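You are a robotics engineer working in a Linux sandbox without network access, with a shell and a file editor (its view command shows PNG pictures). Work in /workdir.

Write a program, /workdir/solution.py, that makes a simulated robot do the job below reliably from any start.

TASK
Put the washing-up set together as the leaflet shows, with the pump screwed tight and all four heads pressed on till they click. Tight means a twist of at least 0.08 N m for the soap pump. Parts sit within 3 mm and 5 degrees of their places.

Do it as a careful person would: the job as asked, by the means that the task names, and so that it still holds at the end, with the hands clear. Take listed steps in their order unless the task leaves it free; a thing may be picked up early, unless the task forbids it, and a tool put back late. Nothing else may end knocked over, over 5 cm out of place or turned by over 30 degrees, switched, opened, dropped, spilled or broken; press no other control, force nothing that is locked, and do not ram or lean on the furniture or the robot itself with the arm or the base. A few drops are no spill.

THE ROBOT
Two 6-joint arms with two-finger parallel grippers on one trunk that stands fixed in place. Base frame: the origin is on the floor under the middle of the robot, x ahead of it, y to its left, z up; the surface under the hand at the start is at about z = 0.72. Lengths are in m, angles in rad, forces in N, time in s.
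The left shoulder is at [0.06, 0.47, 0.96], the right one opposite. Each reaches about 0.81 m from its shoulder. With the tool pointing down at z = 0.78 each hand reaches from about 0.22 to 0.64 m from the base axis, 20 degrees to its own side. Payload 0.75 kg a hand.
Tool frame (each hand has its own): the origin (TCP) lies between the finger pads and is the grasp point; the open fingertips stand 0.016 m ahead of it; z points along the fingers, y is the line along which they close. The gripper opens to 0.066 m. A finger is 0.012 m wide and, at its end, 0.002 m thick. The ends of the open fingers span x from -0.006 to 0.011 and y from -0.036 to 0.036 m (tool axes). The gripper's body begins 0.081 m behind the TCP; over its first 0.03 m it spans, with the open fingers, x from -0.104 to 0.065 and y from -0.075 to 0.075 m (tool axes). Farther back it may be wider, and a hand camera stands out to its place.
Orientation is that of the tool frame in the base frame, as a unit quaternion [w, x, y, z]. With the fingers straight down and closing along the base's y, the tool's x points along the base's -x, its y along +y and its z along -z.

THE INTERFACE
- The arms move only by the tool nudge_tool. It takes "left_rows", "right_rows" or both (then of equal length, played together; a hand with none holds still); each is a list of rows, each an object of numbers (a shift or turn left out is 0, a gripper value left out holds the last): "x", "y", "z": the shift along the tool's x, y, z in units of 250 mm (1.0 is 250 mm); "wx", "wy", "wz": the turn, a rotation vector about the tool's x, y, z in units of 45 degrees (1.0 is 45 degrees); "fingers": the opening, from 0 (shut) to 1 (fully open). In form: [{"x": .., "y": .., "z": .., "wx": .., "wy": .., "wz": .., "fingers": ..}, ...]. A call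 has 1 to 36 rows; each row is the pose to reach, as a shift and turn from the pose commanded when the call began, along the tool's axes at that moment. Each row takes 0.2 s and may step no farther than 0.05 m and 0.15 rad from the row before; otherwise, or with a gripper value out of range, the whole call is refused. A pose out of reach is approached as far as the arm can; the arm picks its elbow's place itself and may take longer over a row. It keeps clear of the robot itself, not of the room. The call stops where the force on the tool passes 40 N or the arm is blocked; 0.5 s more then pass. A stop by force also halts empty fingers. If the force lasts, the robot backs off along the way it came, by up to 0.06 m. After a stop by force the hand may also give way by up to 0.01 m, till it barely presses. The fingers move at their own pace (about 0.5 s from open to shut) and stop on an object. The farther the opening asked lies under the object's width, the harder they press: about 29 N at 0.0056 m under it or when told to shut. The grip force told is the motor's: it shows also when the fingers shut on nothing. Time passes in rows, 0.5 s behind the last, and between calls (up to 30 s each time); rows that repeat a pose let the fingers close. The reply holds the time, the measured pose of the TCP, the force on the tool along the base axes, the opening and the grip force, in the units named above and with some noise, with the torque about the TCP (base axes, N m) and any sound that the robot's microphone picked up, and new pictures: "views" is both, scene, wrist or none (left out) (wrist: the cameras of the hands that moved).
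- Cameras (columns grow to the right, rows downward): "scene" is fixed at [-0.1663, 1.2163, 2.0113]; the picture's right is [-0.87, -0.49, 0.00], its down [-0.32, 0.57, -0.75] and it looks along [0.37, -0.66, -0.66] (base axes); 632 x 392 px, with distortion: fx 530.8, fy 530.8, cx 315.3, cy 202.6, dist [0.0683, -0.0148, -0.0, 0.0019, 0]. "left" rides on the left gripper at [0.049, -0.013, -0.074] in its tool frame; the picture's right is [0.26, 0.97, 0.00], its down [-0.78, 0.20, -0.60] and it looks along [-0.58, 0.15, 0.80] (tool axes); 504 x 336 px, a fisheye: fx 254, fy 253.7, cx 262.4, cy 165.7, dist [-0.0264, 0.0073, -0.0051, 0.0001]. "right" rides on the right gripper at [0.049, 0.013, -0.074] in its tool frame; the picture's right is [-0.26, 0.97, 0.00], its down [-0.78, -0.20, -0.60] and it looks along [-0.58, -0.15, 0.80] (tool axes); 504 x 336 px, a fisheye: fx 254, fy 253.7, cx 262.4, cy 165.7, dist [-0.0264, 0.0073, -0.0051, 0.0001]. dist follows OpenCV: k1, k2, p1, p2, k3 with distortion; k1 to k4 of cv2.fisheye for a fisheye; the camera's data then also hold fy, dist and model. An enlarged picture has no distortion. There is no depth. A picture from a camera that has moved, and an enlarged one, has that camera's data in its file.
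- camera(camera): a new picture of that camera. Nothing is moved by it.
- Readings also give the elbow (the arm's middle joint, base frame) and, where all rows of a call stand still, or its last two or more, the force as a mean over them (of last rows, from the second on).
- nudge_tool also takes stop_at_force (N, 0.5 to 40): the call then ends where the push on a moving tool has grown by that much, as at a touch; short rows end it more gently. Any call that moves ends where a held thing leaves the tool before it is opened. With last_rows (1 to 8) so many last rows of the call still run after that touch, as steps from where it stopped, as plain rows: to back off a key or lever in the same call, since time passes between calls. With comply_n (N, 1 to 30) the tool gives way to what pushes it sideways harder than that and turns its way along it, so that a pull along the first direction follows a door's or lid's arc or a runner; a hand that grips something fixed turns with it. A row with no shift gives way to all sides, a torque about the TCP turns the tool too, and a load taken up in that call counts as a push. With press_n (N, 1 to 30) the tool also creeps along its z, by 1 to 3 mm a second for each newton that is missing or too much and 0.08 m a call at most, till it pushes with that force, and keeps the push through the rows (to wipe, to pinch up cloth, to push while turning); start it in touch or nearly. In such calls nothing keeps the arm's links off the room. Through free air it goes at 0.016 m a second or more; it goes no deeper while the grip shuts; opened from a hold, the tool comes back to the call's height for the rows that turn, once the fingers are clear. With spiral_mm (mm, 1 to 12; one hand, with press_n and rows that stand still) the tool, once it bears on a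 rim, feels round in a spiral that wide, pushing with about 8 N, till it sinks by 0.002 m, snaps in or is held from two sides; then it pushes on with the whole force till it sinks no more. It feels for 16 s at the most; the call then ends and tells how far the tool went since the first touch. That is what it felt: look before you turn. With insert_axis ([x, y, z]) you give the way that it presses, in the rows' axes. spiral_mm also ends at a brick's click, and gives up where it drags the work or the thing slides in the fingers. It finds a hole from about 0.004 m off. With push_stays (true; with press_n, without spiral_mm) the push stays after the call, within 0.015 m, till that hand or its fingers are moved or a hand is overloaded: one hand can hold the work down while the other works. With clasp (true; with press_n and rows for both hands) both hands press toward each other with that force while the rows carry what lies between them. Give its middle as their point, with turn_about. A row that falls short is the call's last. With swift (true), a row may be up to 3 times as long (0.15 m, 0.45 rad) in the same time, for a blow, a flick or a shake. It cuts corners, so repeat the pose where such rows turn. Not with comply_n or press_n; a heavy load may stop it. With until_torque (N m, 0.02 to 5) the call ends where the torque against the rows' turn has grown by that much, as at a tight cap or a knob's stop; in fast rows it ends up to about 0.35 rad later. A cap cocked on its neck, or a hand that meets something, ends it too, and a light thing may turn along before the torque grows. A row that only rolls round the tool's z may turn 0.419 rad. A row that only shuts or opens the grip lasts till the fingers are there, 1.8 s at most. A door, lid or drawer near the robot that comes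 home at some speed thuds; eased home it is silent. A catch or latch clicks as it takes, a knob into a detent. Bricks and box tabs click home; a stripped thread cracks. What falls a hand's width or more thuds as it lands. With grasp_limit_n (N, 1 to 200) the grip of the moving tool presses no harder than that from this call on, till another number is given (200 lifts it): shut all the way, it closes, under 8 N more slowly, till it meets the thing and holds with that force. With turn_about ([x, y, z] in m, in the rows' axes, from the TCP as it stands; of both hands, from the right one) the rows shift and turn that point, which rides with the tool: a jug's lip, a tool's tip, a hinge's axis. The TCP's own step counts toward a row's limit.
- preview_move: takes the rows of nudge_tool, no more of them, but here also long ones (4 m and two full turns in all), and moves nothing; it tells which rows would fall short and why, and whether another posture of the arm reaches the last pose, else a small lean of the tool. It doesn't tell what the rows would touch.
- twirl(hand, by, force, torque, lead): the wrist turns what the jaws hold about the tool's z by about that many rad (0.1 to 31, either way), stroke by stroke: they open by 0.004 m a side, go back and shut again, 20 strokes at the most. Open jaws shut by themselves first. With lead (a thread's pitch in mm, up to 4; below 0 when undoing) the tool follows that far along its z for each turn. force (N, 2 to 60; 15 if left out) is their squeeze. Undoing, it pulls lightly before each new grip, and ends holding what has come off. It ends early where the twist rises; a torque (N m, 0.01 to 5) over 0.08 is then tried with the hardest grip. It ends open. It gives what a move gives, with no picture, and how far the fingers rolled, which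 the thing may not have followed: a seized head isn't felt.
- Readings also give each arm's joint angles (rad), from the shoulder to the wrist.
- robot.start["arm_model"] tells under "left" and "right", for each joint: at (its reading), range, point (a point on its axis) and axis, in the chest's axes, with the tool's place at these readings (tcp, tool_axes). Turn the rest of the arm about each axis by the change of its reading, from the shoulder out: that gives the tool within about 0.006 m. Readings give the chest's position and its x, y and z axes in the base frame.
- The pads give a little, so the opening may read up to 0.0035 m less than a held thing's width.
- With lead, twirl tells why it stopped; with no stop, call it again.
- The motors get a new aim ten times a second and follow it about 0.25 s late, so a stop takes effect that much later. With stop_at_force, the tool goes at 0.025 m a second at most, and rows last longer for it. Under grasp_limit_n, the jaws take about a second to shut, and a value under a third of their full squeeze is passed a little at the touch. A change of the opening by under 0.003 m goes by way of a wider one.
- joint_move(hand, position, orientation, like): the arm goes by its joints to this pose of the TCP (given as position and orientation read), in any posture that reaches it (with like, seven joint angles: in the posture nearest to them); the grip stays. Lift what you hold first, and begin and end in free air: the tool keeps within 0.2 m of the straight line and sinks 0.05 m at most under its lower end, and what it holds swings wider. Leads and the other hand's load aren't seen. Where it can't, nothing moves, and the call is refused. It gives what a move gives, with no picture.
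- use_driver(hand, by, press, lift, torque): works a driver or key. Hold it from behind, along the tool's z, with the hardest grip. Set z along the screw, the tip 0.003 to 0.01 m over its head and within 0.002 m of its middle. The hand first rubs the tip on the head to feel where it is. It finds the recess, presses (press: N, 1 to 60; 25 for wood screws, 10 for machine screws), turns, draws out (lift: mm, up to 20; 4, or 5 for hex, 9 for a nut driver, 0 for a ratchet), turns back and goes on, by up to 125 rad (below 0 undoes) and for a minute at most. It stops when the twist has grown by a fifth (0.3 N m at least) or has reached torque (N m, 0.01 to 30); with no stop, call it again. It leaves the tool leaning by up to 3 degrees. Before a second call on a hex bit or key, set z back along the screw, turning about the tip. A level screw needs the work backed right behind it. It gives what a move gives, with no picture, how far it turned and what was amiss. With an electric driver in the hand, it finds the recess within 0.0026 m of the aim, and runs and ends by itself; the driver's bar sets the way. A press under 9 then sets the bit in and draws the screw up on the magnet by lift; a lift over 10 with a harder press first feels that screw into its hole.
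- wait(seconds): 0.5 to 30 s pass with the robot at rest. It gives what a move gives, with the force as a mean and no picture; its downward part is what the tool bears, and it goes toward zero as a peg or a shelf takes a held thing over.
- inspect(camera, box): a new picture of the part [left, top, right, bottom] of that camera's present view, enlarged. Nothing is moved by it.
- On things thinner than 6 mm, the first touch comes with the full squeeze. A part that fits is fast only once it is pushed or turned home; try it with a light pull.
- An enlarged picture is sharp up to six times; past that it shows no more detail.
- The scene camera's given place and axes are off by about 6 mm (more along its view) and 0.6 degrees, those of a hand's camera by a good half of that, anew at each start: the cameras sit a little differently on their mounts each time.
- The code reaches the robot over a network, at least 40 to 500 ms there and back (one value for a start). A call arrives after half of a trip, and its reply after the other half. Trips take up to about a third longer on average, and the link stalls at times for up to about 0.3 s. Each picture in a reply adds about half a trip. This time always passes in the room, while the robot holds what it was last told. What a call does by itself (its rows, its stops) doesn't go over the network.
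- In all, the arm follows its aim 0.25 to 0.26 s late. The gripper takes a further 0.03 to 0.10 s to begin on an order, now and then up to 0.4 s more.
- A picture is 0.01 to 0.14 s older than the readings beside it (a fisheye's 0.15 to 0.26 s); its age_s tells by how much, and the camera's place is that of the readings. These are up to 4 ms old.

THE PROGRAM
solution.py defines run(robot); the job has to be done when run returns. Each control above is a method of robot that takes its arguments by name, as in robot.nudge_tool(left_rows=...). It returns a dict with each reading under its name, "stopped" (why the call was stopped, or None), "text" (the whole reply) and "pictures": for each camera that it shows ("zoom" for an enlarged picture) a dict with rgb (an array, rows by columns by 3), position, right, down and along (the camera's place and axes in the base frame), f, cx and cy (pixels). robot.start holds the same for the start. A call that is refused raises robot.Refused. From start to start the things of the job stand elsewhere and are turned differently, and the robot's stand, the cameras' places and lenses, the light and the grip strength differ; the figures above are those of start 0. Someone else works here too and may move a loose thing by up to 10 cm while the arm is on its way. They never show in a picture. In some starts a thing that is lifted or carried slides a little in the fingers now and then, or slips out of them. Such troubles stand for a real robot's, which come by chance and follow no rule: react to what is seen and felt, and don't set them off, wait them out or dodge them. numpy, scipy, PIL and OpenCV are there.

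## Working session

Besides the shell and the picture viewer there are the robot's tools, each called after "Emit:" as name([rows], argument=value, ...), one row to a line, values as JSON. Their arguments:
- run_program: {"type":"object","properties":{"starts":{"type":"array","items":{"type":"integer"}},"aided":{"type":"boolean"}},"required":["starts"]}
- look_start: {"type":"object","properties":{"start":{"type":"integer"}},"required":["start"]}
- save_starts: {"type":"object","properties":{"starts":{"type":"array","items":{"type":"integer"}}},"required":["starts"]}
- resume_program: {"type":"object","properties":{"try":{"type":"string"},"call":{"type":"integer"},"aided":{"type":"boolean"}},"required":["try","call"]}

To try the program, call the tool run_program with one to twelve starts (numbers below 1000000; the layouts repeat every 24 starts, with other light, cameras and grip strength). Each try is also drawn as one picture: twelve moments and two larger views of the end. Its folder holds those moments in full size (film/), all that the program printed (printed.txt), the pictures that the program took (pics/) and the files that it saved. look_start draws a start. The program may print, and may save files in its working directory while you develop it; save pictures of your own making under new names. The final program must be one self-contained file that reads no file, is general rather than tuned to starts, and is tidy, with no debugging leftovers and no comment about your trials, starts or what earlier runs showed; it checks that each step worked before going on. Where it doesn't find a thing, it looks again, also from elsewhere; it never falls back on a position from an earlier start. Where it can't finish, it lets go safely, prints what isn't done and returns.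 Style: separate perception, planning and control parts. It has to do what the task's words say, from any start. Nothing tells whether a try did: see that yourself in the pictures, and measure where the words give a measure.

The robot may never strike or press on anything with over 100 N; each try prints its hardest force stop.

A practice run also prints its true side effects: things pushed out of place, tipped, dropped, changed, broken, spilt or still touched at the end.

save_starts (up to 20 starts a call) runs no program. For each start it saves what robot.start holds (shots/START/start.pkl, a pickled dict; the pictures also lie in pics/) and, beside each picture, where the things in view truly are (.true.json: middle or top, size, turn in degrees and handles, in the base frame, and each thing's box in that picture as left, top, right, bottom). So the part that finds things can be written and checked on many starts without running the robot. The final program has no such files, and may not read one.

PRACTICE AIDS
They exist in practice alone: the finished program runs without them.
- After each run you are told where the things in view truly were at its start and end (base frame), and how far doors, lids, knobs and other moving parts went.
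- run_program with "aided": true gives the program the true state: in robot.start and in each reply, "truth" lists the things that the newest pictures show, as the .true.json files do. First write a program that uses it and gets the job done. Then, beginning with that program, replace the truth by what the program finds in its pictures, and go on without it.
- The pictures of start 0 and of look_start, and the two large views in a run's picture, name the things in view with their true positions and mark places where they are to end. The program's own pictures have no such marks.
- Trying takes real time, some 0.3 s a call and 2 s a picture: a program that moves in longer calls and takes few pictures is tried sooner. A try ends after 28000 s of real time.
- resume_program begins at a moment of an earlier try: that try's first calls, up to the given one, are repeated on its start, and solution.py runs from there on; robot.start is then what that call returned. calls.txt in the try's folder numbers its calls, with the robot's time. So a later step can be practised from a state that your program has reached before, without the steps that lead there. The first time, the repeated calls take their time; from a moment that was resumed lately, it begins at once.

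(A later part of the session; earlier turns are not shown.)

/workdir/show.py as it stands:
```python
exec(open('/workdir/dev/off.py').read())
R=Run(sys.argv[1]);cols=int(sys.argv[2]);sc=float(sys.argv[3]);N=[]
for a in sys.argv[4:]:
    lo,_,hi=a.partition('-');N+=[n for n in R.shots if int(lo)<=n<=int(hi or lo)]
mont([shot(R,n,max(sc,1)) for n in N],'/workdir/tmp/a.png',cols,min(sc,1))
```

```bash
cd /workdir && cat src/i_routes.py src/j_grasps.py
```

```text
# ======================================================================================
# Planning: free room, routes, viewpoints and grasps
# ======================================================================================

class Relief:
    """The heights of the table and of all on it, for telling how much room points have."""

    CELL = 2 * MM
    CORNER = np.array([0.0, -0.9])
    CELLS = (520, 860)
    RADII = np.array([0, 2, 4, 8, 12, 20, 30, 44]) * MM

    def __init__(self, world, without=(), lowest=TABLE):
        heights = np.full(self.CELLS, TABLE, np.float32)
        x, y = (self.CORNER[k] + self.CELL * np.arange(self.CELLS[k]) for k in (0, 1))
        heights[x < BASE_FRONT] = BASE_TOP
        for arm in ARMS.values():
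            heights[np.hypot(x[:, None] - arm.shoulder[0], y - arm.shoulder[1]) < 0.1] = arm.shoulder[2] + 0.08
        x, y = x - world.table_middle()[0], y - world.table_middle()[1]
        heights[:, np.abs(y) < LEAFLET_HALF_WIDTH] += np.clip(LEAFLET_SLOPE * (x - LEAFLET_FOOT), 0, 0.28)[:, None]
        heights[x > TABLE_BACK] = heights[:, y < -TABLE_HALF_WIDTH] = TABLE + 1
        carried = {part for held in world.held.values() for part in (held, *world.riders(held))}
        for part in world.known - set(without) - carried:
            points = apply(world.pose(part), part.cloud)
            np.maximum.at(heights, self.cells(points), points[:, 2].astype(np.float32))
        heights = np.maximum(heights, np.float32(lowest))
        sizes = np.round(2 * self.RADII / self.CELL).astype(int) + 1
        self.layers = np.dstack([cv2.dilate(heights, cv2.getStructuringElement(cv2.MORPH_ELLIPSE, (n, n))) for n in sizes])

    @classmethod
    def cells(cls, points):
        cells = np.clip(((points[..., :2] - cls.CORNER) / cls.CELL).astype(int), 0, np.array(cls.CELLS) - 1)
        return cells[..., 0], cells[..., 1]

    def heights(self, points):
        return self.layers[self.cells(points) + (0,)]

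    def room(self, points, beside_only=False):
        """Each point's distance from the relief, up to the largest radius; negative inside it."""
        above = points[..., 2:].astype(np.float32) - self.layers[self.cells(points)]
        if beside_only:
            above = np.sign(above)
        beside = np.hypot(np.maximum(above[..., 1:], 0), self.RADII[:-1].astype(np.float32)).min(axis=-1)
        return np.minimum(np.minimum(above[..., 0], beside), self.RADII[-1])


class SpoutRelief(Relief):
    """A relief in which the room under the pump head's spout counts as free."""

    def __init__(self, world, without):
        super().__init__(world, [*without, PUMP_HEAD])
        self.head = cKDTree(apply(world.pose(PUMP_HEAD), PUMP_HEAD.spots[0]))

    def room(self, points, beside_only=False):
        return np.minimum(super().room(points, beside_only), self.head.query(points, distance_upper_bound=0.05)[0] - 6 * MM)


def spread_points(poses, points):
    """The points at each pose of a stack."""
    return points @ np.swapaxes(poses[..., :3, :3], -1, -2) + poses[..., None, :3, 3]


@lru_cache(64)
def finger_points(opening):
    sections = np.array(FINGER_SECTIONS, float)
    points = []
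    for z in (16, 12, 8, 3, -2, -8, -15, -22, -32, -44, -54):
        x0, x1, inner, outer = (np.interp(z, sections[:, 0], sections[:, k]) for k in range(1, 5))
        points += [(x, sign * (y + opening / MM / 2), z)
                   for x in (x0, (x0 + x1) / 2, x1) for y in (inner, outer) for sign in (-1, 1)]
    return np.array(points) * MM


class Bulk:
    """Points that stand for a hand and its load in the tool frame, each with a radius."""

    def __init__(self, side, opening, load=np.zeros((0, 3))):
        groups = ((finger_points(opening), 0), (ARMS[side].body_points, 10 * MM), (load, 2 * MM))
        self.points = np.vstack([points for points, _ in groups])
        self.radii = np.concatenate([np.full(len(points), radius) for points, radius in groups])

    @classmethod
    def of(cls, world, side):
        if side not in world.held:
            return cls(side, FULL_OPENING)
        part = world.held[side]
        return cls(side, world.openings[side], apply(inverse(world.tool(side)) @ world.pose(part), part.spots[0][::3]))

    def room(self, relief, tools):
        return (relief.room(spread_points(tools, self.points)) - self.radii).min(axis=-1)


HAND_BALLS = np.array([(2, 0, 0, 42), (3, 0, -45, 58), (3, 55, -80, 30), (3, -55, -80, 30), (48, 0, -86, 30),
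                       (-78, 0, -107, 45), (0, 0, -125, 50), (0, 0, -195, 55)]) * MM


def arm_balls(world, side, tools):
    """Centres and radii of balls that cover the load, the hand and the forearm at each tool pose."""
    arm, balls = ARMS[side], HAND_BALLS
    if side in world.held:
        part = world.held[side]
        balls = np.vstack([np.r_[apply(inverse(world.tool(side)), world.middle(part)), part.shape.radius], balls])
    waist, upper = arm.steps(arm.solve(tools))[:2]
    elbow = (waist @ upper)[..., None, :3, 3] + arm.shoulder
    hand = spread_points(tools, balls[:, :3])
    share = np.linspace(0, 0.8, 5)[:, None]
    forearm = elbow * (1 - share) + hand[..., -1:, :] * share
    return np.concatenate([hand, forearm], axis=-2), np.r_[balls[:, 3], np.full(5, 55 * MM)]


def room_between_arms(world, side, tools, other_tool=None, first_ball=0):
    """The room that there truly is, or that the robot believes there is if that is much less."""
    other = OTHER[side]
    true = tools, world.tool(other) if other_tool is None else other_tool
    read = [ARMS[s].forward(world.joints_for(s, at)) for s, at in zip((side, other), true)]
    rooms = []
    for mine, theirs in (true, read):
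        (centres, radii), (others, other_radii) = arm_balls(world, side, mine), arm_balls(world, other, theirs)
        room = norm(centres[..., None, :] - others, axis=-1) - radii[:, None] - other_radii
        rooms.append(room[..., first_ball:, first_ball:].min(axis=(-1, -2)))
    return np.minimum(rooms[0], rooms[1] + 10 * MM)


def joint_path(side, corners):
    """Joint angles along straight joint moves, in steps that one row can take."""
    arm, path = ARMS[side], []
    for a, b in zip(corners, corners[1:]):
        poses = arm.forward(np.linspace(a, b, 21))
        way = norm(np.diff(poses[:, :3, 3], axis=0), axis=1).max()
        turn = norm(rot_vector(poses[1:, :3, :3] @ np.swapaxes(poses[:-1, :3, :3], 1, 2)), axis=1).max()
        count = int(np.ceil(max(20 * way / 0.044, 20 * turn / 0.135, np.abs(b - a).max() / 0.25)))
        path.extend(np.linspace(a, b, count + 1)[1:])
    return np.array(path or corners[-1:])


CRUISING = TABLE + 0.125        # over any loose part, wherever it may have been put meanwhile


def stops_near(world, side, joints, level):
    """Postures that lead away from one: raised over a level, backed off, or swung away from the other arm."""
    arm, tool, stops = ARMS[side], world.tool_at(side, joints), []
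    backed = [world.joints_for(side, tool @ shift(z=-back)) for back in (0.05, 0.1)]
    swung = [joints - swing * np.eye(6)[0] for swing in (0.15, 0.35, 0.6)]
    for start in (joints, *backed, *swung):
        place = world.tool_at(side, start)[:3, 3]
        heights = level + np.array((0, 0.025, 0.05, 0.08, 0.12, 0.16, 0.22) if start is joints else (0.05, 0.14))
        rises = np.clip((heights - place[2]) / norm((place - arm.shoulder)[:2]), 0, 0.7)
        stops += [start - rise * np.eye(6)[1] for rise in np.unique([0, *rises])]
    return [stop for stop in stops[1:] if arm.ease(stop) >= min(arm.ease(joints), 0.03) - 1e-9]


def plan_route(world, relief, side, goal, alone=True):
    """Joint angles along the shortest way to a tool pose that keeps the hand and its load clear of things.

    An arm that moves alone also keeps clear of the other one. Gives None if there is no such way.
    """
    bulk = Bulk.of(world, side)
    ends = np.array([world.joints[side], world.joints_for(side, goal)])
    tools = world.tool_at(side, ends)
    places, room, apart = tools[:, :3, 3], bulk.room(relief, tools), room_between_arms(world, side, tools)
    stops = np.array([*ends, ARMS[side].PARKED, *(s for end in ends for s in stops_near(world, side, end, places[:, 2].max()))])

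    @lru_cache(None)
    def spare_room(a, b):
        way = world.tool_at(side, np.linspace(stops[a], stops[b], 2 + int(np.abs(stops[b] - stops[a]).max() / 0.04)))
        easing = 0.25 * norm(way[:, None, :3, 3] - places, axis=2) - 3 * MM
        spare = (bulk.room(relief, way) - np.minimum((room + easing).min(axis=1), 28 * MM)).min()
        midway = norm(way[:, None, :2, 3] - places[:, :2], axis=2).min(axis=1) > 0.06
        spare = spread_points(way[midway], bulk.points)[..., 2].min(initial=CRUISING + spare) - CRUISING
        if alone:
            spare = (room_between_arms(world, side, way) - np.minimum((apart + easing).min(axis=1), 20 * MM)).min(initial=spare)
        return spare

    for squeeze in np.array([0.01, 7, 14]) * MM:
        lengths = norm((stops[:, None] - stops) * [1, 1, 0.8, 0.4, 0.4, 0.3], axis=2) + 0.1
        while True:
            distances, onward = dijkstra(lengths, indices=1, return_predecessors=True)
            if np.isinf(distances[0]):
                break
            route = [0]
            while route[-1] != 1 and spare_room(*sorted((route[-1], onward[route[-1]]))) > -squeeze:
                route.append(onward[route[-1]])
            if route[-1] == 1:
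                return joint_path(side, list(stops[route]))
            lengths[route[-1], onward[route[-1]]] = lengths[onward[route[-1]], route[-1]] = 0
    return None


def heading_from(side, target):
    outward = target - ARMS[side].shoulder
    return np.arctan2(outward[1], outward[0])


def viewing_pose(world, side, target, sight, distance, roll=0.0, raised=17 * DEG):
    """Tool poses that look along the sight lines at a target, which shows above the fingertips."""
    mount = world.mount(side)
    ahead = mount[:3, :3] @ [0, -np.sin(raised), np.cos(raised)]
    heading, pitch = np.arctan2(sight[..., 1], sight[..., 0]), angle_between(sight, -UP)
    facing = rot_z(heading) @ rot_y(-pitch) @ rot_z(heading_from(side, target) - heading + roll)
    rotation = facing @ rot_y(np.pi) @ rot_between(ahead, UP)
    return pose(rotation, target - sight * np.asarray(distance)[..., None] - rotation @ mount[:3, 3])


def sight_line(heading, pitch):
    """The direction that leans by pitch from straight down toward the heading."""
    return np.stack([np.sin(pitch) * np.cos(heading), np.sin(pitch) * np.sin(heading), -np.cos(pitch)], axis=-1)


def plan_view(world, relief, side, points, blockers, distance, liking, other_tools=()):
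    """A tool pose, clear of the other arm's poses too, that shows the points; liking rates sight lines and rolls."""
    arm, target = ARMS[side], points.mean(axis=0)
    heading, pitch, roll, stretch = (a.ravel() for a in np.meshgrid(
        np.arange(0, 360, 15) * DEG, np.arange(5, 80, 10) * DEG, np.arange(-90, 91, 30) * DEG, (1, 1.25, 1.6)))
    sight = sight_line(heading, pitch)
    tools = viewing_pose(world, side, target, sight, distance * stretch, roll)
    joints = arm.solve(tools)
    cost = (stretch - 1 - liking(sight, roll) + 0.08 * np.abs(joints - world.joints[side]).max(axis=1)
            + 0.1 * np.abs(joints[:, 3]) + np.maximum(joints[:, 0] - 1.25, 0) + np.maximum(0.6 - joints[:, 4], 0)
            + np.where(arm.ease(joints) > 0.12, 0, np.inf))
    order = np.argsort(cost)[:min(900, np.isfinite(cost).sum())]
    free = ((Bulk.of(world, side).room(relief, tools[order]) > 25 * MM)
            & (arm.ease(world.joints_for(side, tools[order])) > 0.03))
    for other_tool in (world.tool(OTHER[side]), *other_tools):
        free &= room_between_arms(world, side, tools[order], other_tool) > 20 * MM
    for swing in (0.08, 0.16, 0.26, 0.4):
        free &= room_between_arms(world, side, arm.forward(joints[order] - swing * np.eye(6)[0])) > 20 * MM
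    best = np.inf, None
    for k in order[free][:150]:
        if cost[k] >= best[0]:
            break
        hidden = 1 - in_sight(target - sight[k] * distance * stretch[k], points, blockers).mean()
        if cost[k] + 2 * hidden < best[0]:
            best = cost[k] + 2 * hidden, tools[k]
    return best[1]


def survey_poses(world, side):
    """Tool poses whose pictures cover this arm's side of the table, from the outside inward."""
    arm, poses = ARMS[side], []
    targets = ((-0.15, 0.68), (-0.2, 0.5), (-0.15, 0.33), (0.17, 0.5), (0.12, 0.68), (0.4, 0.68),
               (0.55, 0.5), (0.45, 0.33), (1.0, 0.36), (0.92, 0.53), (0.68, 0.68))
    for k, (heading, radius) in enumerate(targets):
        target, eye = (arm.shoulder * [1, 1, 0] + rot_z(arm.sign * turn) @ [out, 0, z] for turn, out, z in (
            (heading, radius, TABLE + 0.02), (max(heading, 0.08), 0.06 + 0.6 * radius, TABLE + 0.33)))
        poses.append(viewing_pose(world, side, target, unit(target - eye), norm(target - eye),
                                  (-1) ** k * 14 * DEG, 10 * DEG))
    return poses


@dataclass
class Grasp:
    hold: np.ndarray        # the tool's pose in the part's frame
    width: float
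    back: float             # how far the tool has to back off to be clear of the part
    cost: float
    firm: bool
    spare: float = 14 * MM  # by how much the fingers open wider than the part

    @property
    def opening(self):
        return min(self.width + self.spare, FULL_OPENING)

    @property
    def parting(self):
        return min(self.width + 8 * MM, FULL_OPENING)

    def at(self, hold):
        return replace(self, hold=hold)


@lru_cache(None)
def grasps_of(part):
    grasps = []
    for pinch in part.pinches:
        between = pose(rot_z(pinch.turn * DEG), np.array([pinch.x, pinch.y, pinch.height]) * MM)
        for angle, roll in itertools.product(range(pinch.angles[0], pinch.angles[1] + 1, 10), (0, np.pi)):
            hold = between @ pose(rot_y(np.pi + angle * DEG) @ rot_z(roll)) @ shift(*-PINCH_POINT)
            points = apply(inverse(hold), part.spots[0])
            near = (np.abs(points[:, 0]) < 20 * MM) & (np.abs(points[:, 1]) < 40 * MM)
            grasps.append(Grasp(hold, pinch.width * MM, 38 * MM - points[near, 2].min(), pinch.cost, pinch.firm))
    return grasps


@lru_cache(None)
def makeshift_grasps_of(part):
    """Shallow and slanting pinches, for getting a part out of an awkward or far spot."""
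    grasps = []
    for grasp, slant in itertools.product(grasps_of(part), (0, -12, 12, -28, 28)):
        hold = grasp.hold @ shift(*PINCH_POINT) @ pose(rot_x(slant * DEG)) @ shift(*-PINCH_POINT - 2 * MM * UP)
        x, y, z = apply(inverse(hold), part.spots[0]).T
        passed = np.abs(y[(np.abs(x - PINCH_POINT[0]) < 6 * MM) & (np.abs(y) < 45 * MM) & (z < 16 * MM)])
        spare = max(2 * passed.max(initial=0) - grasp.width, 0) + 8 * MM
        if grasp.width + spare < FULL_OPENING + 8 * MM:
            grasps.append(replace(grasp, hold=hold, cost=grasp.cost + 1 + abs(slant) / 15, firm=False, spare=spare))
    return grasps


def posture_cost(side, joints):
    """Stretched elbows, straight wrists and joints near their ends work badly."""
    ease, q = ARMS[side].ease(joints), np.moveaxis(joints, -1, 0)
    shortfalls = (1.1 - q[2]) / 0.55, (0.6 - q[4]) / 0.4, (0.25 - ease) / 0.3
    cost = sum(np.maximum(s, 0) ** 2 for s in shortfalls) + 0.05 * q[3] ** 2 + 0.03 * q[5] ** 2
    return np.where(ease > 0.04, cost, np.inf)


@lru_cache(None)
def hand_cloud(side, millimetres):
    shapes = ARMS[side].hand_shapes(np.eye(4), millimetres * MM)
    return [apply(at, shape.scatter(500)[0]) for shape, at in shapes]


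def hands_clear(giver, given, taken):
    """Whether both hands can be on the part, and can come and go along their own axes."""
    relative = inverse(given.hold) @ taken.hold
    if relative[2, 2] > 0.1 or norm(apply(relative, PINCH_POINT) - PINCH_POINT) < 15 * MM:
        return False
    own = hand_cloud(giver, round(given.width / MM)) + hand_cloud(giver, round(given.opening / MM))
    tree = cKDTree(np.vstack(own))
    return all(np.isinf(tree.query(apply(relative @ shift(z=-back), points), distance_upper_bound=room)[0]).all()
               for opening, back in ((taken.width, 0), (taken.opening, 0), (taken.opening, 15 * MM))
               for points, room in zip(hand_cloud(OTHER[giver], round(opening / MM)), (7 * MM, 7 * MM, 30 * MM)))


MEETING_POSES = pose(Rotation.random(900, random_state=0).as_matrix(),
                     np.tile([(0.38, 0, 1.02), (0.36, 0.1, 1.02), (0.36, -0.1, 1.02)], (300, 1)))


@dataclass
class Step:
    """A planned move of one hand, with the cost of it and of all that follows."""
    cost: float = np.inf
    side: str = None
    grasp: Grasp = None
    at: np.ndarray = None   # the part's pose


def cheapest(steps):
    return min([Step(), *steps], key=lambda step: step.cost)


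class GraspPlanner:
    """Finds how to bring a part to one of its goal poses: in one hand, or passed to the other."""

    PASSING = 1.3
    LIFT = 40 * MM

    def __init__(self, world, part, goals, rise, exact=True, grasps=grasps_of):
        self.world, self.part, self.rise, self.exact, self.grasps = world, part, rise, exact, grasps(part)
        self.relief = (SpoutRelief if PUMP_HEAD in world.riders(part) else Relief)(world, [part])
        self.goals = (np.reshape(goals, (-1, 1, 4, 4)) @ part.symmetries).reshape(-1, 4, 4)

    def _best(self, side, grasp, poses, rise, opening, tilt_cost=0.8):
        """The best of a part's poses for having it in this grasp there, coming from above or going up."""
        tools = poses @ grasp.hold
        cost = posture_cost(side, ARMS[side].solve(tools)) + np.where(tools[:, 2, 2] > 0.05, np.inf, 0)
        some = np.argsort(cost)[:min(14, np.isfinite(cost).sum())]
        if not len(some):
            return Step()
        tools = tools[some]
        ways = np.stack([tools, tools @ shift(z=-grasp.back / 2), tools @ shift(z=-grasp.back), shift(z=rise) @ tools])
        room = Bulk(side, opening).room(self.relief, ways[:3]).min(axis=0)
        cost = (np.array([1, 0.01, 0.2, 0.3]) @ posture_cost(side, self.world.joints_for(side, ways))
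                + np.where(room > 1 * MM, 2.5 * np.exp(-room / (3.5 * MM)), np.inf) + tilt_cost * (1 + tools[:, 2, 2]))
        return Step(cost.min(), side, grasp, poses[some[cost.argmin()]])

    def placing(self, side, grasp):
        if self.exact and not grasp.firm:
            return Step()
        return self._best(side, grasp, self.goals, self.rise, grasp.parting, 2.5 if self.exact else 0.8)

    @cached_property
    def placings(self):
        return {side: [self.placing(side, grasp) for grasp in self.grasps] for side in ARMS}

    def passing(self, giver, given, worst=np.inf):
        """How and where the other hand best takes the part over."""
        taker, best = OTHER[giver], Step(worst)
        symmetries = self.part.symmetries if self.part.fold else self.part.symmetries[::3]
        tools = MEETING_POSES
        own = 0.5 * posture_cost(giver, ARMS[giver].solve(tools))
        tools, own = tools[own < 0.4], own[own < 0.4]
        for placing in sorted(self.placings[taker], key=lambda step: step.cost + (step.grasp.cost if step.grasp else 0)):
            onward = self.PASSING + placing.cost + (placing.grasp.cost if placing.grasp else 0)
            if not onward + 0.2 < best.cost:
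                break
            for symmetry in symmetries:
                taken = placing.grasp.at(symmetry @ placing.grasp.hold)
                if hands_clear(giver, given, taken):
                    best = cheapest([best, self._meeting(giver, given, taken, tools, own + onward)])
        return best if best.side else Step()

    def _meeting(self, giver, given, taken, tools, cost):
        taker, poses = OTHER[giver], tools @ inverse(given.hold)
        others = poses @ taken.hold
        cost = cost + 0.3 * (1 + given.hold[:3, 2] @ taken.hold[:3, 2]) + sum(
            0.25 * posture_cost(side, ARMS[side].solve(at @ shift(z=-back)))
            for side, at, back in ((taker, others, 0), (taker, others, taken.back + 0.03), (giver, tools, given.back + 0.03)))
        for k in np.argsort(cost)[:8]:
            if all(Bulk(side, FULL_OPENING).room(self.relief, at) > 25 * MM
                   and ARMS[side].ease(self.world.joints_for(side, at)) > 0.1
                   for side, at in ((giver, tools[k]), (taker, others[k]))) \
                    and room_between_arms(self.world, giver, tools[k], others[k], -11) > 0:
                return Step(cost[k], taker, taken, poses[k])
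        return Step()

    def drawing(self, goal):
        """How best to take hold of the part for drawing it over the table to the goal."""
        picks = (self._best(side, grasp, self.goals, 0, grasp.opening) for side in ARMS for grasp in self.grasps)
        return cheapest(replace(pick, cost=pick.cost + self._best(pick.side, pick.grasp, goal[None], 0, pick.grasp.opening).cost)
                        for pick in picks if pick.side)

    def picking(self, lift=LIFT, may_pass=True):
        """How best to take the part from where it lies."""
        poses = self.world.pose(self.part) @ self.part.symmetries
        picks = [(self._best(side, grasp, poses, lift, grasp.opening), placing)
                 for side in ARMS for grasp, placing in zip(self.grasps, self.placings[side])]
        picks = sorted(((pick.cost + pick.grasp.cost, pick, placing) for pick, placing in picks if pick.cost < np.inf),
                       key=lambda item: item[0])
        best = cheapest(Step(cost + placing.cost, pick.side, pick.grasp, pick.at) for cost, pick, placing in picks)
        for cost, pick, _ in picks[:24] if may_pass else ():
            passing = self.passing(pick.side, pick.grasp, best.cost - cost)
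            best = cheapest([best, Step(cost + passing.cost, pick.side, pick.grasp, pick.at)])
        return best


def footprint_distance(at, part, points):
    """How far points lie beside the rectangle under an upright part."""
    beyond = np.abs(apply(inverse(at), points)[..., :2]) - part.shape.corners.max(axis=0)[:2]
    return norm(np.maximum(beyond, 0), axis=-1)


def stand_way(world, goal):
    """The stand's poses on a straight slide to a place."""
    at = world.pose(STAND)
    return [shift(*share * (goal - at[:2, 3])) @ at for share in np.linspace(0, 1, 8)]


def in_stands_way(world, goal, things, margin):
    way = stand_way(world, goal)
    found = []
    for part in things:
        if part in world.known:
            points = apply(world.pose(part), part.shape.edge_points[::5])
            distances = [footprint_distance(at, STAND, points).min() for at in way]
            if min(distances) < min(margin, distances[0] - 1 * MM) or distances[0] == 0 and part in LOOSE:
                found.append(part)
    return found


def stand_cost(world, place):
    """How awkward the work would be with the stand at a place."""
    at = pose(world.pose(STAND)[:3, :3], (*place, TABLE))
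    holder, sockets = (apply(at, np.array(points) * MM)[:, :2] for points in (
        [(-39, -27, 0), (28, -27, 0)], [(-65, 45, 0), (65, 45, 0)]))
    limits = (("left", holder, 0.535), ("right", holder, 0.6), ("left", sockets, 0.63), ("right", sockets, 0.59))
    return sum((max(norm(points - ARMS[side].shoulder[:2], axis=1).max() - most, 0) / 0.03) ** 2
               for side, points, most in limits)


def plan_stand(world):
    """Where to slide the stand so that both arms reach all its seats, and what that saves."""
    here = world.pose(STAND)[:2, 3]
    near_edge = here[0] - apply(world.pose(STAND), STAND.shape.corners)[:, 0].min()
    places = np.mgrid[BASE_FRONT + near_edge + 0.04:0.5:0.015, -0.12:0.12:0.015].reshape(2, -1).T
    costs = np.array([stand_cost(world, place) + 1.3 + 3 * norm(place - here) for place in places])
    best = stand_cost(world, here), here
    for k in np.argsort(costs):
        if costs[k] < best[0] and not in_stands_way(world, places[k], (BEECH, WALNUT), 12 * MM):
            cost = costs[k] + 0.7 * len(in_stands_way(world, places[k], LOOSE, 28 * MM))
            best = min(best, (cost, places[k]), key=lambda item: item[0])
    return best[1]


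def free_places(world, part, keep_clear, count=40):
    """Resting poses on open, level spots in easy reach of each arm, away from the given poses of the stand."""
    rest, relief = part.rests[0], Relief(world, [part])
    yaws = np.arange(0, 360 / (1 if rest[0] else part.fold or 12), 30) * DEG
    grid = np.mgrid[0.27:0.62:0.025, -0.55:0.56:0.025, 0:1].reshape(3, -1).T
    poses = (pose(place=grid)[:, None] @ [part.resting(rest, yaw, UP) for yaw in yaws]).reshape(-1, 4, 4)
    middle = part.shape.middle
    points = spread_points(poses, middle + 1.2 * (part.spots[0][::7] - middle))
    floor = world.floor(points)
    poses[:, 2, 3] += floor[:, 0] - TABLE
    room = relief.room(points * [1, 1, 0] + UP * (TABLE + BOARD_THICKNESS + 10 * MM), beside_only=True).min(axis=1)
    good = (room >= 12 * MM) & (np.ptp(floor, axis=1) == 0) & world.on_table(points, 0.03).all(axis=1)
    for at in keep_clear:
        good &= footprint_distance(at, STAND, points).min(axis=1) > 0.05
    chosen = []
    for arm in ARMS.values():
        cost = np.abs(norm((points.mean(axis=1) - arm.shoulder)[:, :2], axis=1) - 0.46) + 0.1 * np.abs(poses[:, 1, 3]) - 3 * room
        chosen += [k for k in np.argsort(cost) if good[k]][:count * len(yaws) // 12]
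    return poses[chosen]
```

```bash
cd /workdir && cat n.sh dev/hooks.py dev/x6.py dev/x7.py; cat dev/off.py | head -80
```

```text
#!/bin/bash
# n.sh RUN lo hi [grep -v pattern]
awk -v lo=$2 -v hi=$3 '{n=substr($1,2)+0; if ($1 ~ /^\[/ && n>=lo && n<=hi) print}' /workdir/runs/$1/notes.txt | grep -v "${4:-^$}" | sed 's/ sd \[.*//; s/  */ /g; s/\[ /[/g; s/ \]/]/g' | cut -c1-${5:-170}
def hook(cls, name, after=None, before=None):
    f = getattr(cls, name)
    def g(self, *a, **k):
        if before: before(self, *a, **k)
        r = f(self, *a, **k)
        if after: after(self, r, *a, **k)
        return r
    setattr(cls, name, g)
def desc(st):
    if not st.side: return 'none'
    T = st.at @ st.grasp.hold; p = apply(st.grasp.hold, PINCH_POINT) / MM
    return f"{st.cost:.1f} {st.side[0]} p{p.round().astype(int)} a{angle_between(st.grasp.hold[:3,2],-UP)/DEG:.0f} t{angle_between(T[:3,2],-UP)/DEG:.0f}"
def pdesc(P): return 'None' if P is None else f"{(P[:3,3]/MM).round().astype(int)} tilt {angle_between(P[:3,2],UP)/DEG:.0f} yaw {yaw_of(P)/DEG:.0f}"
def terr(part, P):
    l = REC.truth.get(TRUE_NAMES[part.name])
    if not l or P is None: return ''
    c = apply(P, part.shape.corners); c = (c.min(0) + c.max(0)) / 2
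    t = min(l, key=lambda t: norm(c - t['centre']))
    return f"true-err {((c - t['centre'])/MM).round()} tilt {t.get('tilt')} yaw {t.get('yaw')}"
hook(Finder, 'find', lambda s, r, part, *a, **k: (note('FIND', part.name, len(s.views), r[1], pdesc(r[0]), terr(part, r[0])), LOG.append(('find', REC.n, part.name, r, [(v.n, v.pose, named(v.hands)) for v in s.views], named(s.world.shapes())))))
hook(Eyes, 'shoot', lambda s, r, *a: setattr(r, 'n', REC.n))
hook(Finder, 'find_board', lambda s, r, part: note('FIND', part.name, r[1], pdesc(r[0])))
hook(GraspPlanner, 'picking', lambda s, r, *a, **k: note('PLAN', s.part.name, 'exact' if s.exact else 'aside', desc(r)))
hook(Hands, 'hand_over', before=lambda s, g, st: note('HANDOVER', desc(st)))
hook(Motion, 'grip', lambda s, r, side, o, *a, **k: note(' grip', side, o / MM, '->', s.world.openings[side] / MM, s.reply[side + '_grasp_force']))
hook(Motion, 'line', lambda s, r, side, goal, *a, **k: note('   line', side[0], 'miss', s.miss(side, goal, PINCH_POINT) / MM, (twist_between(s.world.tool(side), goal)[3:] / DEG).round(1), 'z', s.world.tool(side)[2, 3] / MM, 'F', s.reply[side + '_wrist_force']))
hook(Motion, 'advance', lambda s, r, t, to, step: note(' lower to' if r else ' CAUGHT to', to / MM, 'h', s.height(t) / MM, 'lat', s.miss(t.side, t.at(s.height(t)), t.point) / MM))
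def mis(w, seat):
    at = w.pose(seat.part); g = seat.part.nearest_like(w.seated_pose(seat), at); R = w.pose(STAND)[:3, :3]
    return ((w.middle(seat.part) - apply(g, seat.part.shape.middle)) @ R / MM).round(1), (twist_between(g, at)[3:] @ R / DEG).round(1)
def save_state(job, tag):
    w = job.world
    st = dict(n=REC.n, nodes={k: vars(v) for k, v in w.belief.nodes.items()}, cov=w.belief.covariance, known=[p.name for p in w.known], held={s: p.name for s, p in w.held.items()},
              servos={s: vars(v) for s, v in job.motion.servos.items()}, offsets=job.eyes.offsets, grasps={s: vars(g) for s, g in job.hands.grasps.items()}, joints=dict(w.joints))
    LOG.append(('state', tag, copy.deepcopy(st))); note('STATE', tag, 'cpu', round(time.process_time()), 'real', round(time.time() - T0))
def restore(robot, run, tag):
    L = pickle.load(open(f'/workdir/runs/{run}/log.pkl', 'rb')); st = [e[2] for e in L if e[0] == 'state' and e[1] == tag][0]
    robot.start = dict(robot.start); robot.start['pictures'] = {k: dict(p, rgb=np.zeros((336, 504, 3), np.uint8)) for k, p in L[0][4]['pictures'].items()}
    LOG[:] = [L[0]]
    last = [e for e in L if e[0] == 'call' and e[1] <= st['n'] and 'left_position' in e[4]][-1][4]
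    robot.start.update({k: v for k, v in last.items() if k != 'pictures'})
    job = Job(robot); w = job.world
    w.belief.nodes = {k: Node(**v) for k, v in st['nodes'].items()}; w.belief.covariance = st['cov']; P = {p.name: p for p in THINGS}
    w.known = {P[k] for k in st['known']}; w.held = {s: P[k] for s, k in st['held'].items()}; job.eyes.offsets = st['offsets']; w.joints = st['joints']
    for s, v in st['servos'].items(): vars(job.motion.servos[s]).update(v)
    job.hands.grasps = {s: Grasp(**g) for s, g in st['grasps'].items()}; robot.n = st['n']
    return job
hook(Job, 'verify', lambda s, r, seat: note('FITTED', seat.part.name, *mis(s.world, seat)))
hook(Job, 'tighten', lambda s, r, seat: note('TIGHT', *mis(s.world, seat), *mis(s.world, LEAFLET[3])), lambda s, seat: save_state(s, 'tighten'))
hook(Job, 'complete', before=lambda s, seat: save_state(s, seat.part.name))
hook(Job, 'bring_stand_near', before=lambda s: save_state(s, 'stand'))
hook(Motion, 'swing', lambda s, r, side, q: note('   swing', q[5], 'lag', wrap(q - s.world.joints[side])[5] * ARMS[side].sign / DEG, 'M', s.reply[side + '_moment'][2], s.world.tool(side)[:3, 3] / MM, s.reply[side + '_wrist_force']))
hook(Fitter, '_press', lambda s, r, *a: note('PRESSED'))
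hook(Trouble, '__init__', lambda s, r, *a: note('TROUBLE', *a))
_plan_route = plan_route
def plan_route(*a):
    t = time.process_time(); r = _plan_route(*a); t = time.process_time() - t
    if r is None or t > 1 or len(r) > 40: note('ROUTE', a[2], None if r is None else len(r), t)
    return r
_plan_view = plan_view
def plan_view(world, relief, side, points, *a):
    r = _plan_view(world, relief, side, points, *a)
    if r is None: note('VIEW none')
    elif world.held:
        t = points.mean(axis=0); d = t - (r @ world.mount(side))[:3, 3]
        note('  view', side[0], 'head', round(wrap(np.arctan2(d[1], d[0]) - heading_from(side, t)) / DEG), 'pitch', round(angle_between(d, -UP) / DEG), 'd', norm(d), 'room', round(room_between_arms(world, side, r) / MM), ARMS[side].solve(r))
    return r
hook(Scout, 'check', lambda s, r, seat: note('CHECK', seat.part.name, r, *mis(s.world, seat)))
hook(Fitter, 'adjust', before=lambda s, side, seat: note('ADJUST', seat.part.name))
hook(Screwer, '_stroke', lambda s, r, *a: note('STROKE', *r))
hook(Job, 'finish', before=lambda s: save_state(s, 'end'))
_st = Screwer._stroke
def _stroke(self, side, squeeze):
    r = _st(self, side, squeeze)
    if r:
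        m = self.motion
        m.grip(side, 0, 6, grasp_limit_n=200)
        for k in range(8):
            q = m.servos[side].wanted.copy(); q[5] += 0.02 * ARMS[side].sign
            m.swing(side, q)
    return r
Screwer._stroke = _stroke
def main(robot):
    job = restore(robot, '020_start0', 'blue block'); w = job.world
    w.settle(LEAFLET[3]); w.settle(LEAFLET[4], 10.5 * MM)
    job.attempt(job.tighten, LEAFLET[4], tries=1); job.attempt(job.set_right, LEAFLET[3], tries=1)
    for seat in LEAFLET[5:8]: job.complete(seat)
    job.finish()
"""offline helpers: load a try, rebuild views, draw overlays"""
import sys,pickle,glob,json,os
os.environ['OPENBLAS_NUM_THREADS']='1'
exec(''.join(open(f).read() for f in sorted(glob.glob('/workdir/src/*.py')))+open('/workdir/dev/harness.py').read())
sys.path.insert(0,'/workdir/tmp');from mont import mont;from plot import plot
SH={p.name:p.shape for p in THINGS};SH.update({'f+':FINGERS[1],'f-':FINGERS[-1],'tips':OPEN_FINGERTIPS,**{s:a.body for s,a in ARMS.items()}})
PART={p.name:p for p in THINGS}
class Run:
    def __init__(s,name):
        s.dir='/workdir/runs/'+name;L=pickle.load(open(s.dir+'/log.pkl','rb'));s.L=L
        s.calls={e[1]:e[2:] for e in L if e[0]=='call'};s.fits=[e[1] for e in L if e[0]=='fit']
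        s.shots=[n for n,c in s.calls.items() if c[0]=='inspect']
        s.files=dict(zip(s.shots[::-1],sorted(glob.glob(s.dir+'/pics/*_zoom.png'),key=lambda f:-int(os.path.basename(f).split('_')[0]))))
    def pic(s,n):
        p=dict(s.calls[n][2]['pictures']['zoom']);p['rgb']=cv2.imread(s.files[n])[...,::-1].copy();return p
    def view(s,e): return View(s.pic(e['n']),e['cam'],un(e['hands']))
    def truth(s,upto=10**9):
        T={}
        for n,c in s.calls.items():
            if n>upto: break
            seen={}
            for t in c[2].get('truth') or []: seen.setdefault(t['name'],[]).append(t)
            for k,v in seen.items():
                if len(v)>=len(T.get(k,[])):T[k]=v
        return T
def un(l): return [(SH[n],p.astype(float)) for n,p in l]
def bright(rgb):
    im=rgb[...,::-1].astype(float);return np.ascontiguousarray(np.clip((im/np.percentile(im,99))**.75*245,0,255).astype('uint8'))
def draw(v,items,text='',sc=1,blockers=()):
    im=cv2.resize(bright(v.rgb),None,fx=sc,fy=sc,interpolation=cv2.INTER_CUBIC)
    for sh,P,*col in items:
        o=Outline(v,sh,P,[b for b in blockers if b[0] is not sh])
        if not len(o.index): continue
        d,w=o.match(3)
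        for p,ww in zip(o.pixels,w): cv2.circle(im,tuple((((p+.5)*sc-.5)*16).round().astype(int)),14,col[0] if col else (0,0,255) if ww<.3 else (255,0,0),-1,cv2.LINE_AA,4)
    cv2.putText(im,text,(3,20),0,.7,(0,0,0),4);cv2.putText(im,text,(3,20),0,.7,(0,255,255),2)
    return im
def shot(R,n,sc=1):
    F=[e for e in R.fits if e['n']==n]
    if not F:
        return draw(View(R.pic(n),np.eye(4),[]),[],str(n),sc)
    v=R.view(F[0])
    return draw(v,[(SH[e['shape']],v.pose@inverse(e['cam'])@e['pose']) for e in F],f"{n}{F[0]['side'][0]} "+' '.join(f"{e['q']:.2f}" for e in F),sc,un(F[-1]['blockers']))
class Replay:
    """world + eyes fed from a log; goto(n) gives the view of call n"""
    def __init__(s,R):
        s.R=R;s.start=copy.deepcopy(R.calls[0][2])
        for p in s.start['pictures'].values(): p['rgb']=np.zeros((336,504,3),np.uint8)
        s.w=World(s.start);s.e=Eyes(s,s.w)
        globals()['REC']=s;s.n=0;s.truth=R.truth()
    def inspect(s,**k): return {'pictures':{'zoom':s.R.pic(s.n)}}
    def goto(s,n):
        s.n=n;k=max(i for i,c in s.R.calls.items() if i<n and 'left_position' in c[2]);s.w.read(s.R.calls[k][2])
        s.side=s.R.calls[n][1]['camera'];return s.e.shoot(s.side,(0,0,1,1))
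def fitdims(build,p,free,obs,reaches=(6,5,4,3,3,3),prior=1.):
    "obs: [view, pose, guess, cov, blockers]"
    p=dict(p);p0=np.array([p[k] for k in free])
    for reach in reaches:
        sh=build(**p);dX=[]
        for k in free:
            s2=build(**{**p,k:p[k]+1e-4});dd,j=cKDTree(s2.edge_points).query(sh.edge_points);dX.append((s2.edge_points[j]-sh.edge_points)/1e-4*(dd<2e-5)[:,None])
        H=np.eye(len(free))/prior**2;g=-H@(np.array([p[k] for k in free])-p0);rs=[]
        for o in obs:
            v,P,G,C,B=o;ol=Outline(v,sh,P,B);S=np.linalg.inv(C)
            if ol.lengths.sum()<30: continue
            for it in range(3):
                ol.put(P);d,w=ol.match(reach);J=np.einsum('ij,ijk->ik',ol.normals,ol.flow);q=(w*ol.lengths).sum()/ol.lengths.sum();w=w*ol.lengths/20
                A=np.linalg.inv(J.T@(J*w[:,None])+S);b=J.T@(w*d)-S@twist_between(G,P)
                if it<2: P=moved(P,A@b)
            o[1]=P;rs.append((np.sqrt((w*d*d).sum()/w.sum()),q))
            K=np.stack([(J[:,:3]*(x[ol.index]@P[:3,:3].T)).sum(1) for x in dX],1);Bm=K.T@(J*w[:,None])
            H=H+K.T@(K*w[:,None])-Bm@A@Bm.T;g+=K.T@(w*d)-Bm@A@b
        for k,x in zip(free,np.linalg.solve(H,g)):p[k]+=x
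    print(' '.join(f'{k}={p[k]:.2f}({s:.2f})' for k,s in zip(free,np.sqrt(np.diag(np.linalg.inv(H))))),np.mean(rs,0),len(rs))
    return p
def dfl(f):
    import inspect;return {k:v.default for k,v in inspect.signature(f).parameters.items()}
def runs(pat): return sorted((os.path.basename(d) for d in glob.glob('/workdir/runs/'+pat)),key=lambda d:(d[:3],int(d.split('start')[1])))
```

```bash
cd /workdir && grep -n "TROUBLE" runs/032_start6/notes.txt | head -12; grep -n "STATE orange head" runs/032_start6/notes.txt;  grep -n "TROUBLE\|STATE teal handle" runs/032_start8/notes.txt | head -14; grep -n "TROUBLE\|STATE\|PLAN" runs/032_start13/notes.txt | head -30
```

```text
1005:[897] TROUBLE the orange head is not where it was
1013:[909] TROUBLE the orange head is not where it was
1021:[921] TROUBLE the orange head is not where it was
1029:[933] TROUBLE the orange head is not where it was
1037:[945] TROUBLE the orange head is not where it was
1045:[957] TROUBLE the orange head is not where it was
1053:[969] TROUBLE the orange head is not where it was
1000:[890] STATE orange head cpu 166 real 1462
104:[137] TROUBLE a move ended early: stopped in row 8 (left hand): the held thing left the tool; the commanded pose is now the measured one
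903:[816] TROUBLE an arm has no free way to where it should go
905:[816] TROUBLE an arm has no free way to where it should go
907:[816] TROUBLE an arm has no free way to where it should go
909:[816] TROUBLE an arm has no free way to where it should go
911:[816] TROUBLE an arm has no free way to where it should go
35:[65] STATE stand cpu 51 real 248
40:[73] PLAN blue block aside 0.0 l p[ 0  0 72] a0 t0
68:[100] PLAN pump aside 0.3 l p[ 0  0 85] a100 t11
118:[147] STATE holder cpu 69 real 391
121:[151] PLAN holder exact none
122:[151] PLAN holder aside 1.5 l p[-67   0  51] a40 t26
152:[180] PLAN holder exact 5.6 r p[35  0 46] a70 t70
153:[180] PLAN holder aside 1.1 l p[67  0 51] a20 t20
169:[195] TROUBLE a move ended early: stopped in row 1 (left hand): the held thing left the tool; the commanded pose is now the measured one
172:[198] STATE stand cpu 85 real 461
178:[214] PLAN holder exact 4.6 l p[35  0 46] a40 t40
179:[214] PLAN holder aside 1.1 l p[67  0 51] a20 t20
208:[242] PLAN holder exact none
209:[242] PLAN holder aside 1.1 r p[ 0  0 46] a40 t39
238:[272] PLAN holder exact none
239:[272] PLAN holder aside 1.0 r p[ 0  0 46] a40 t40
266:[297] TROUBLE there is no good grip for the holder
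267:[298] STATE stand cpu 111 real 604
272:[306] PLAN holder exact none
273:[306] PLAN holder aside 1.0 r p[ 0  0 46] a40 t40
301:[335] PLAN holder exact none
302:[335] PLAN holder aside 1.0 r p[ 0  0 46] a40 t40
330:[364] PLAN holder exact none
331:[364] PLAN holder aside 1.0 r p[ 0  0 46] a40 t40
357:[388] TROUBLE there is no good grip for the holder
358:[389] STATE stand cpu 132 real 731
363:[397] PLAN holder exact none
364:[397] PLAN holder aside 1.0 r p[ 0  0 46] a40 t40
393:[427] PLAN holder exact none
394:[427] PLAN holder aside 1.0 r p[ 0  0 46] a40 t40
```

```bash
cd /workdir && sed -n '/^class Eyes/,$p' src/g_world.py
```

```text
class Eyes:
    """Takes pictures with the hands' cameras and brings the world's poses in line with them."""

    WIDE = (140, 0, 385, 245)
    FINGERTIPS = (130, 60, 395, 280)

    def __init__(self, robot, world):
        self.robot, self.world = robot, world
        self.lenses = {side: robot.start["pictures"][side] for side in ARMS}
        self.offsets = {side: [] for side in ARMS}

    def shoot(self, side, box):
        picture = self.robot.inspect(camera=side, box=[int(edge) for edge in box])["pictures"]["zoom"]
        world, arm = self.world, ARMS[side]
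        reading = camera_pose(picture) @ inverse(arm.mount)
        self.offsets[side].append(world.readings[side][:3, 3] - reading[:3, 3])
        world.set_reading(side, shift(*np.median(self.offsets[side], axis=0)) @ reading)
        world.belief.place("picture", arm.camera, np.eye(4), world.SHAKE)
        return View(picture, world.belief.pose("picture"), world.hands(), side, world.joints[side])

    def revise(self, view):
        """Bring the pose of an earlier view in line with what is known about the arm by now."""
        tool = self.world.tool_at(view.side, view.joints)
        view.pose, view.hands = tool @ self.world.mount(view.side), ARMS[view.side].hand_shapes(tool, FULL_OPENING)

    def box_around(self, side, points, margin):
        """The part of the fisheye's picture that holds the points, with a margin in metres."""
        lens = self.lenses[side]
        local = apply(inverse(self.world.belief.pose(ARMS[side].camera)), points)
        pixels = unit(local[:, :2]) * angle_between(local, UP)[:, None] * lens["f"] + [lens["cx"], lens["cy"]]
        low, high = pixels.min(axis=0), pixels.max(axis=0)
        half = np.clip((high - low).max() / 2 + margin / norm(local, axis=1).mean() * lens["f"], 55, 150)
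        centre = np.clip((low + high) / 2, half, np.array(lens["rgb"].shape[1::-1]) - 1 - half)
        return np.r_[centre - half, centre + half]

    def follow(self, view, name, shape, blockers, clarity, jump=None):
        """Match a shape in the newest view; a good match corrects the belief.

        A jump is the covariance of a move that it may have made; that is believed if it fits clearly better.
        """
        belief, taken = self.world.belief, np.zeros((6, 6))
        guess, doubt = belief.pose(name), belief.doubt(name, "picture")
        fit = Matcher([view], shape, guess, doubt, blockers).fit()
        for times, unless in () if jump is None else ((1, 0.9), (9, clarity + 0.15)):
            if fit.quality < unless:
                other = Matcher([view], shape, guess, doubt + times * jump, blockers).fit()
                colours = [colour_agreement([(view, blockers)], shape, found.pose)[0] for found in (fit, other)]
                if other.quality > fit.quality + 0.08 and colours[1] > 0.85 * colours[0]:
                    fit, taken = other, times * jump
        if fit.quality >= clarity:
            belief.loosen(name, taken)
            belief.measure(name, "picture", fit.twist, fit.information)
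            view.pose, view.hands = belief.pose("picture"), self.world.hands()
        return fit

    def track(self, view, part, jump=None):
        return self.follow(view, part.name, part.shape, self.world.shapes([part]), part.clarity, jump).quality

    def look_at_fingers(self, side):
        view = self.shoot(side, self.FINGERTIPS)
        view.hands = []
        self.follow(view, ARMS[side].tool, OPEN_FINGERTIPS, [], 0.5)

    def look(self, side, *parts, focus=None):
        """Take a picture of the parts and say of each whether it was about where it was expected."""
        world = self.world
        if focus is None:
            focus = np.vstack([apply(world.pose(part), part.shape.corners) for part in parts])
        doubt = max(np.trace(world.belief.doubt(part.name, ARMS[side].camera)[:3, :3]) for part in parts)
        view = self.shoot(side, self.box_around(side, focus, 10 * MM + 1.5 * np.sqrt(doubt)))
        return [self.track(view, part, world.jump(part)) >= part.clarity for part in parts]
```

```bash
cd /workdir && ./n.sh 032_start6 890 912 "XXX" 200; python show.py 032_start6 4 0.6 890-912
```

```text
[890] see r teal handle q 0.92 sur 0.47 d [-0.03 0.32 -0.03 0.01 -0.02 0.07]
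[890] see r teal head q 0.63 sur 11.16 d [-0.25 -0.14 0.94 -1.14 -0.12 0.45]
[890] FITTED teal head [0.3 0.6 0.5] [-0.9 0.5 0.]
[890] STATE orange head cpu 166 real 1462
[895] FIND orange head 2 0.75 [475 -465 721] tilt 0 yaw 1 true-err [-2. -3. 1.] tilt 0 yaw -54.0
[895] see r orange head q 0.96 sur 0.15 d [0.09 0.11 -0.55 -0.04 -0.08 -0.05]
[895] PLAN orange head exact 0.6 r p[0 0 30] a20 t20
[897] see r orange head q 0.0 sur 0.0 d [0. 0. 0. 0. 0. 0.]
[897] TROUBLE the orange head is not where it was
[898] STATE stand cpu 168 real 1477
[902] FIND stand 2 0.44 [323 22 720] tilt 0 yaw 7 true-err [1. -1. 1.] tilt 0 yaw 7.0
[902] see l stand q 0.54 sur 0.08 d [-0.37 -0.07 0.12 -0.01 -0. 0.]
[907] FIND orange head 2 0.74 [475 -465 720] tilt 0 yaw 2 true-err [-2. -3. 1.] tilt 0 yaw -54.0
[907] see r orange head q 0.94 sur 0.38 d [0.39 0.36 0.08 0.77 -0.64 -0.09]
[907] PLAN orange head exact 0.6 r p[0 0 30] a20 t19
[909] see r orange head q 0.0 sur 0.0 d [0. 0. 0. 0. 0. 0.]
[909] TROUBLE the orange head is not where it was
[910] STATE stand cpu 173 real 1500
```

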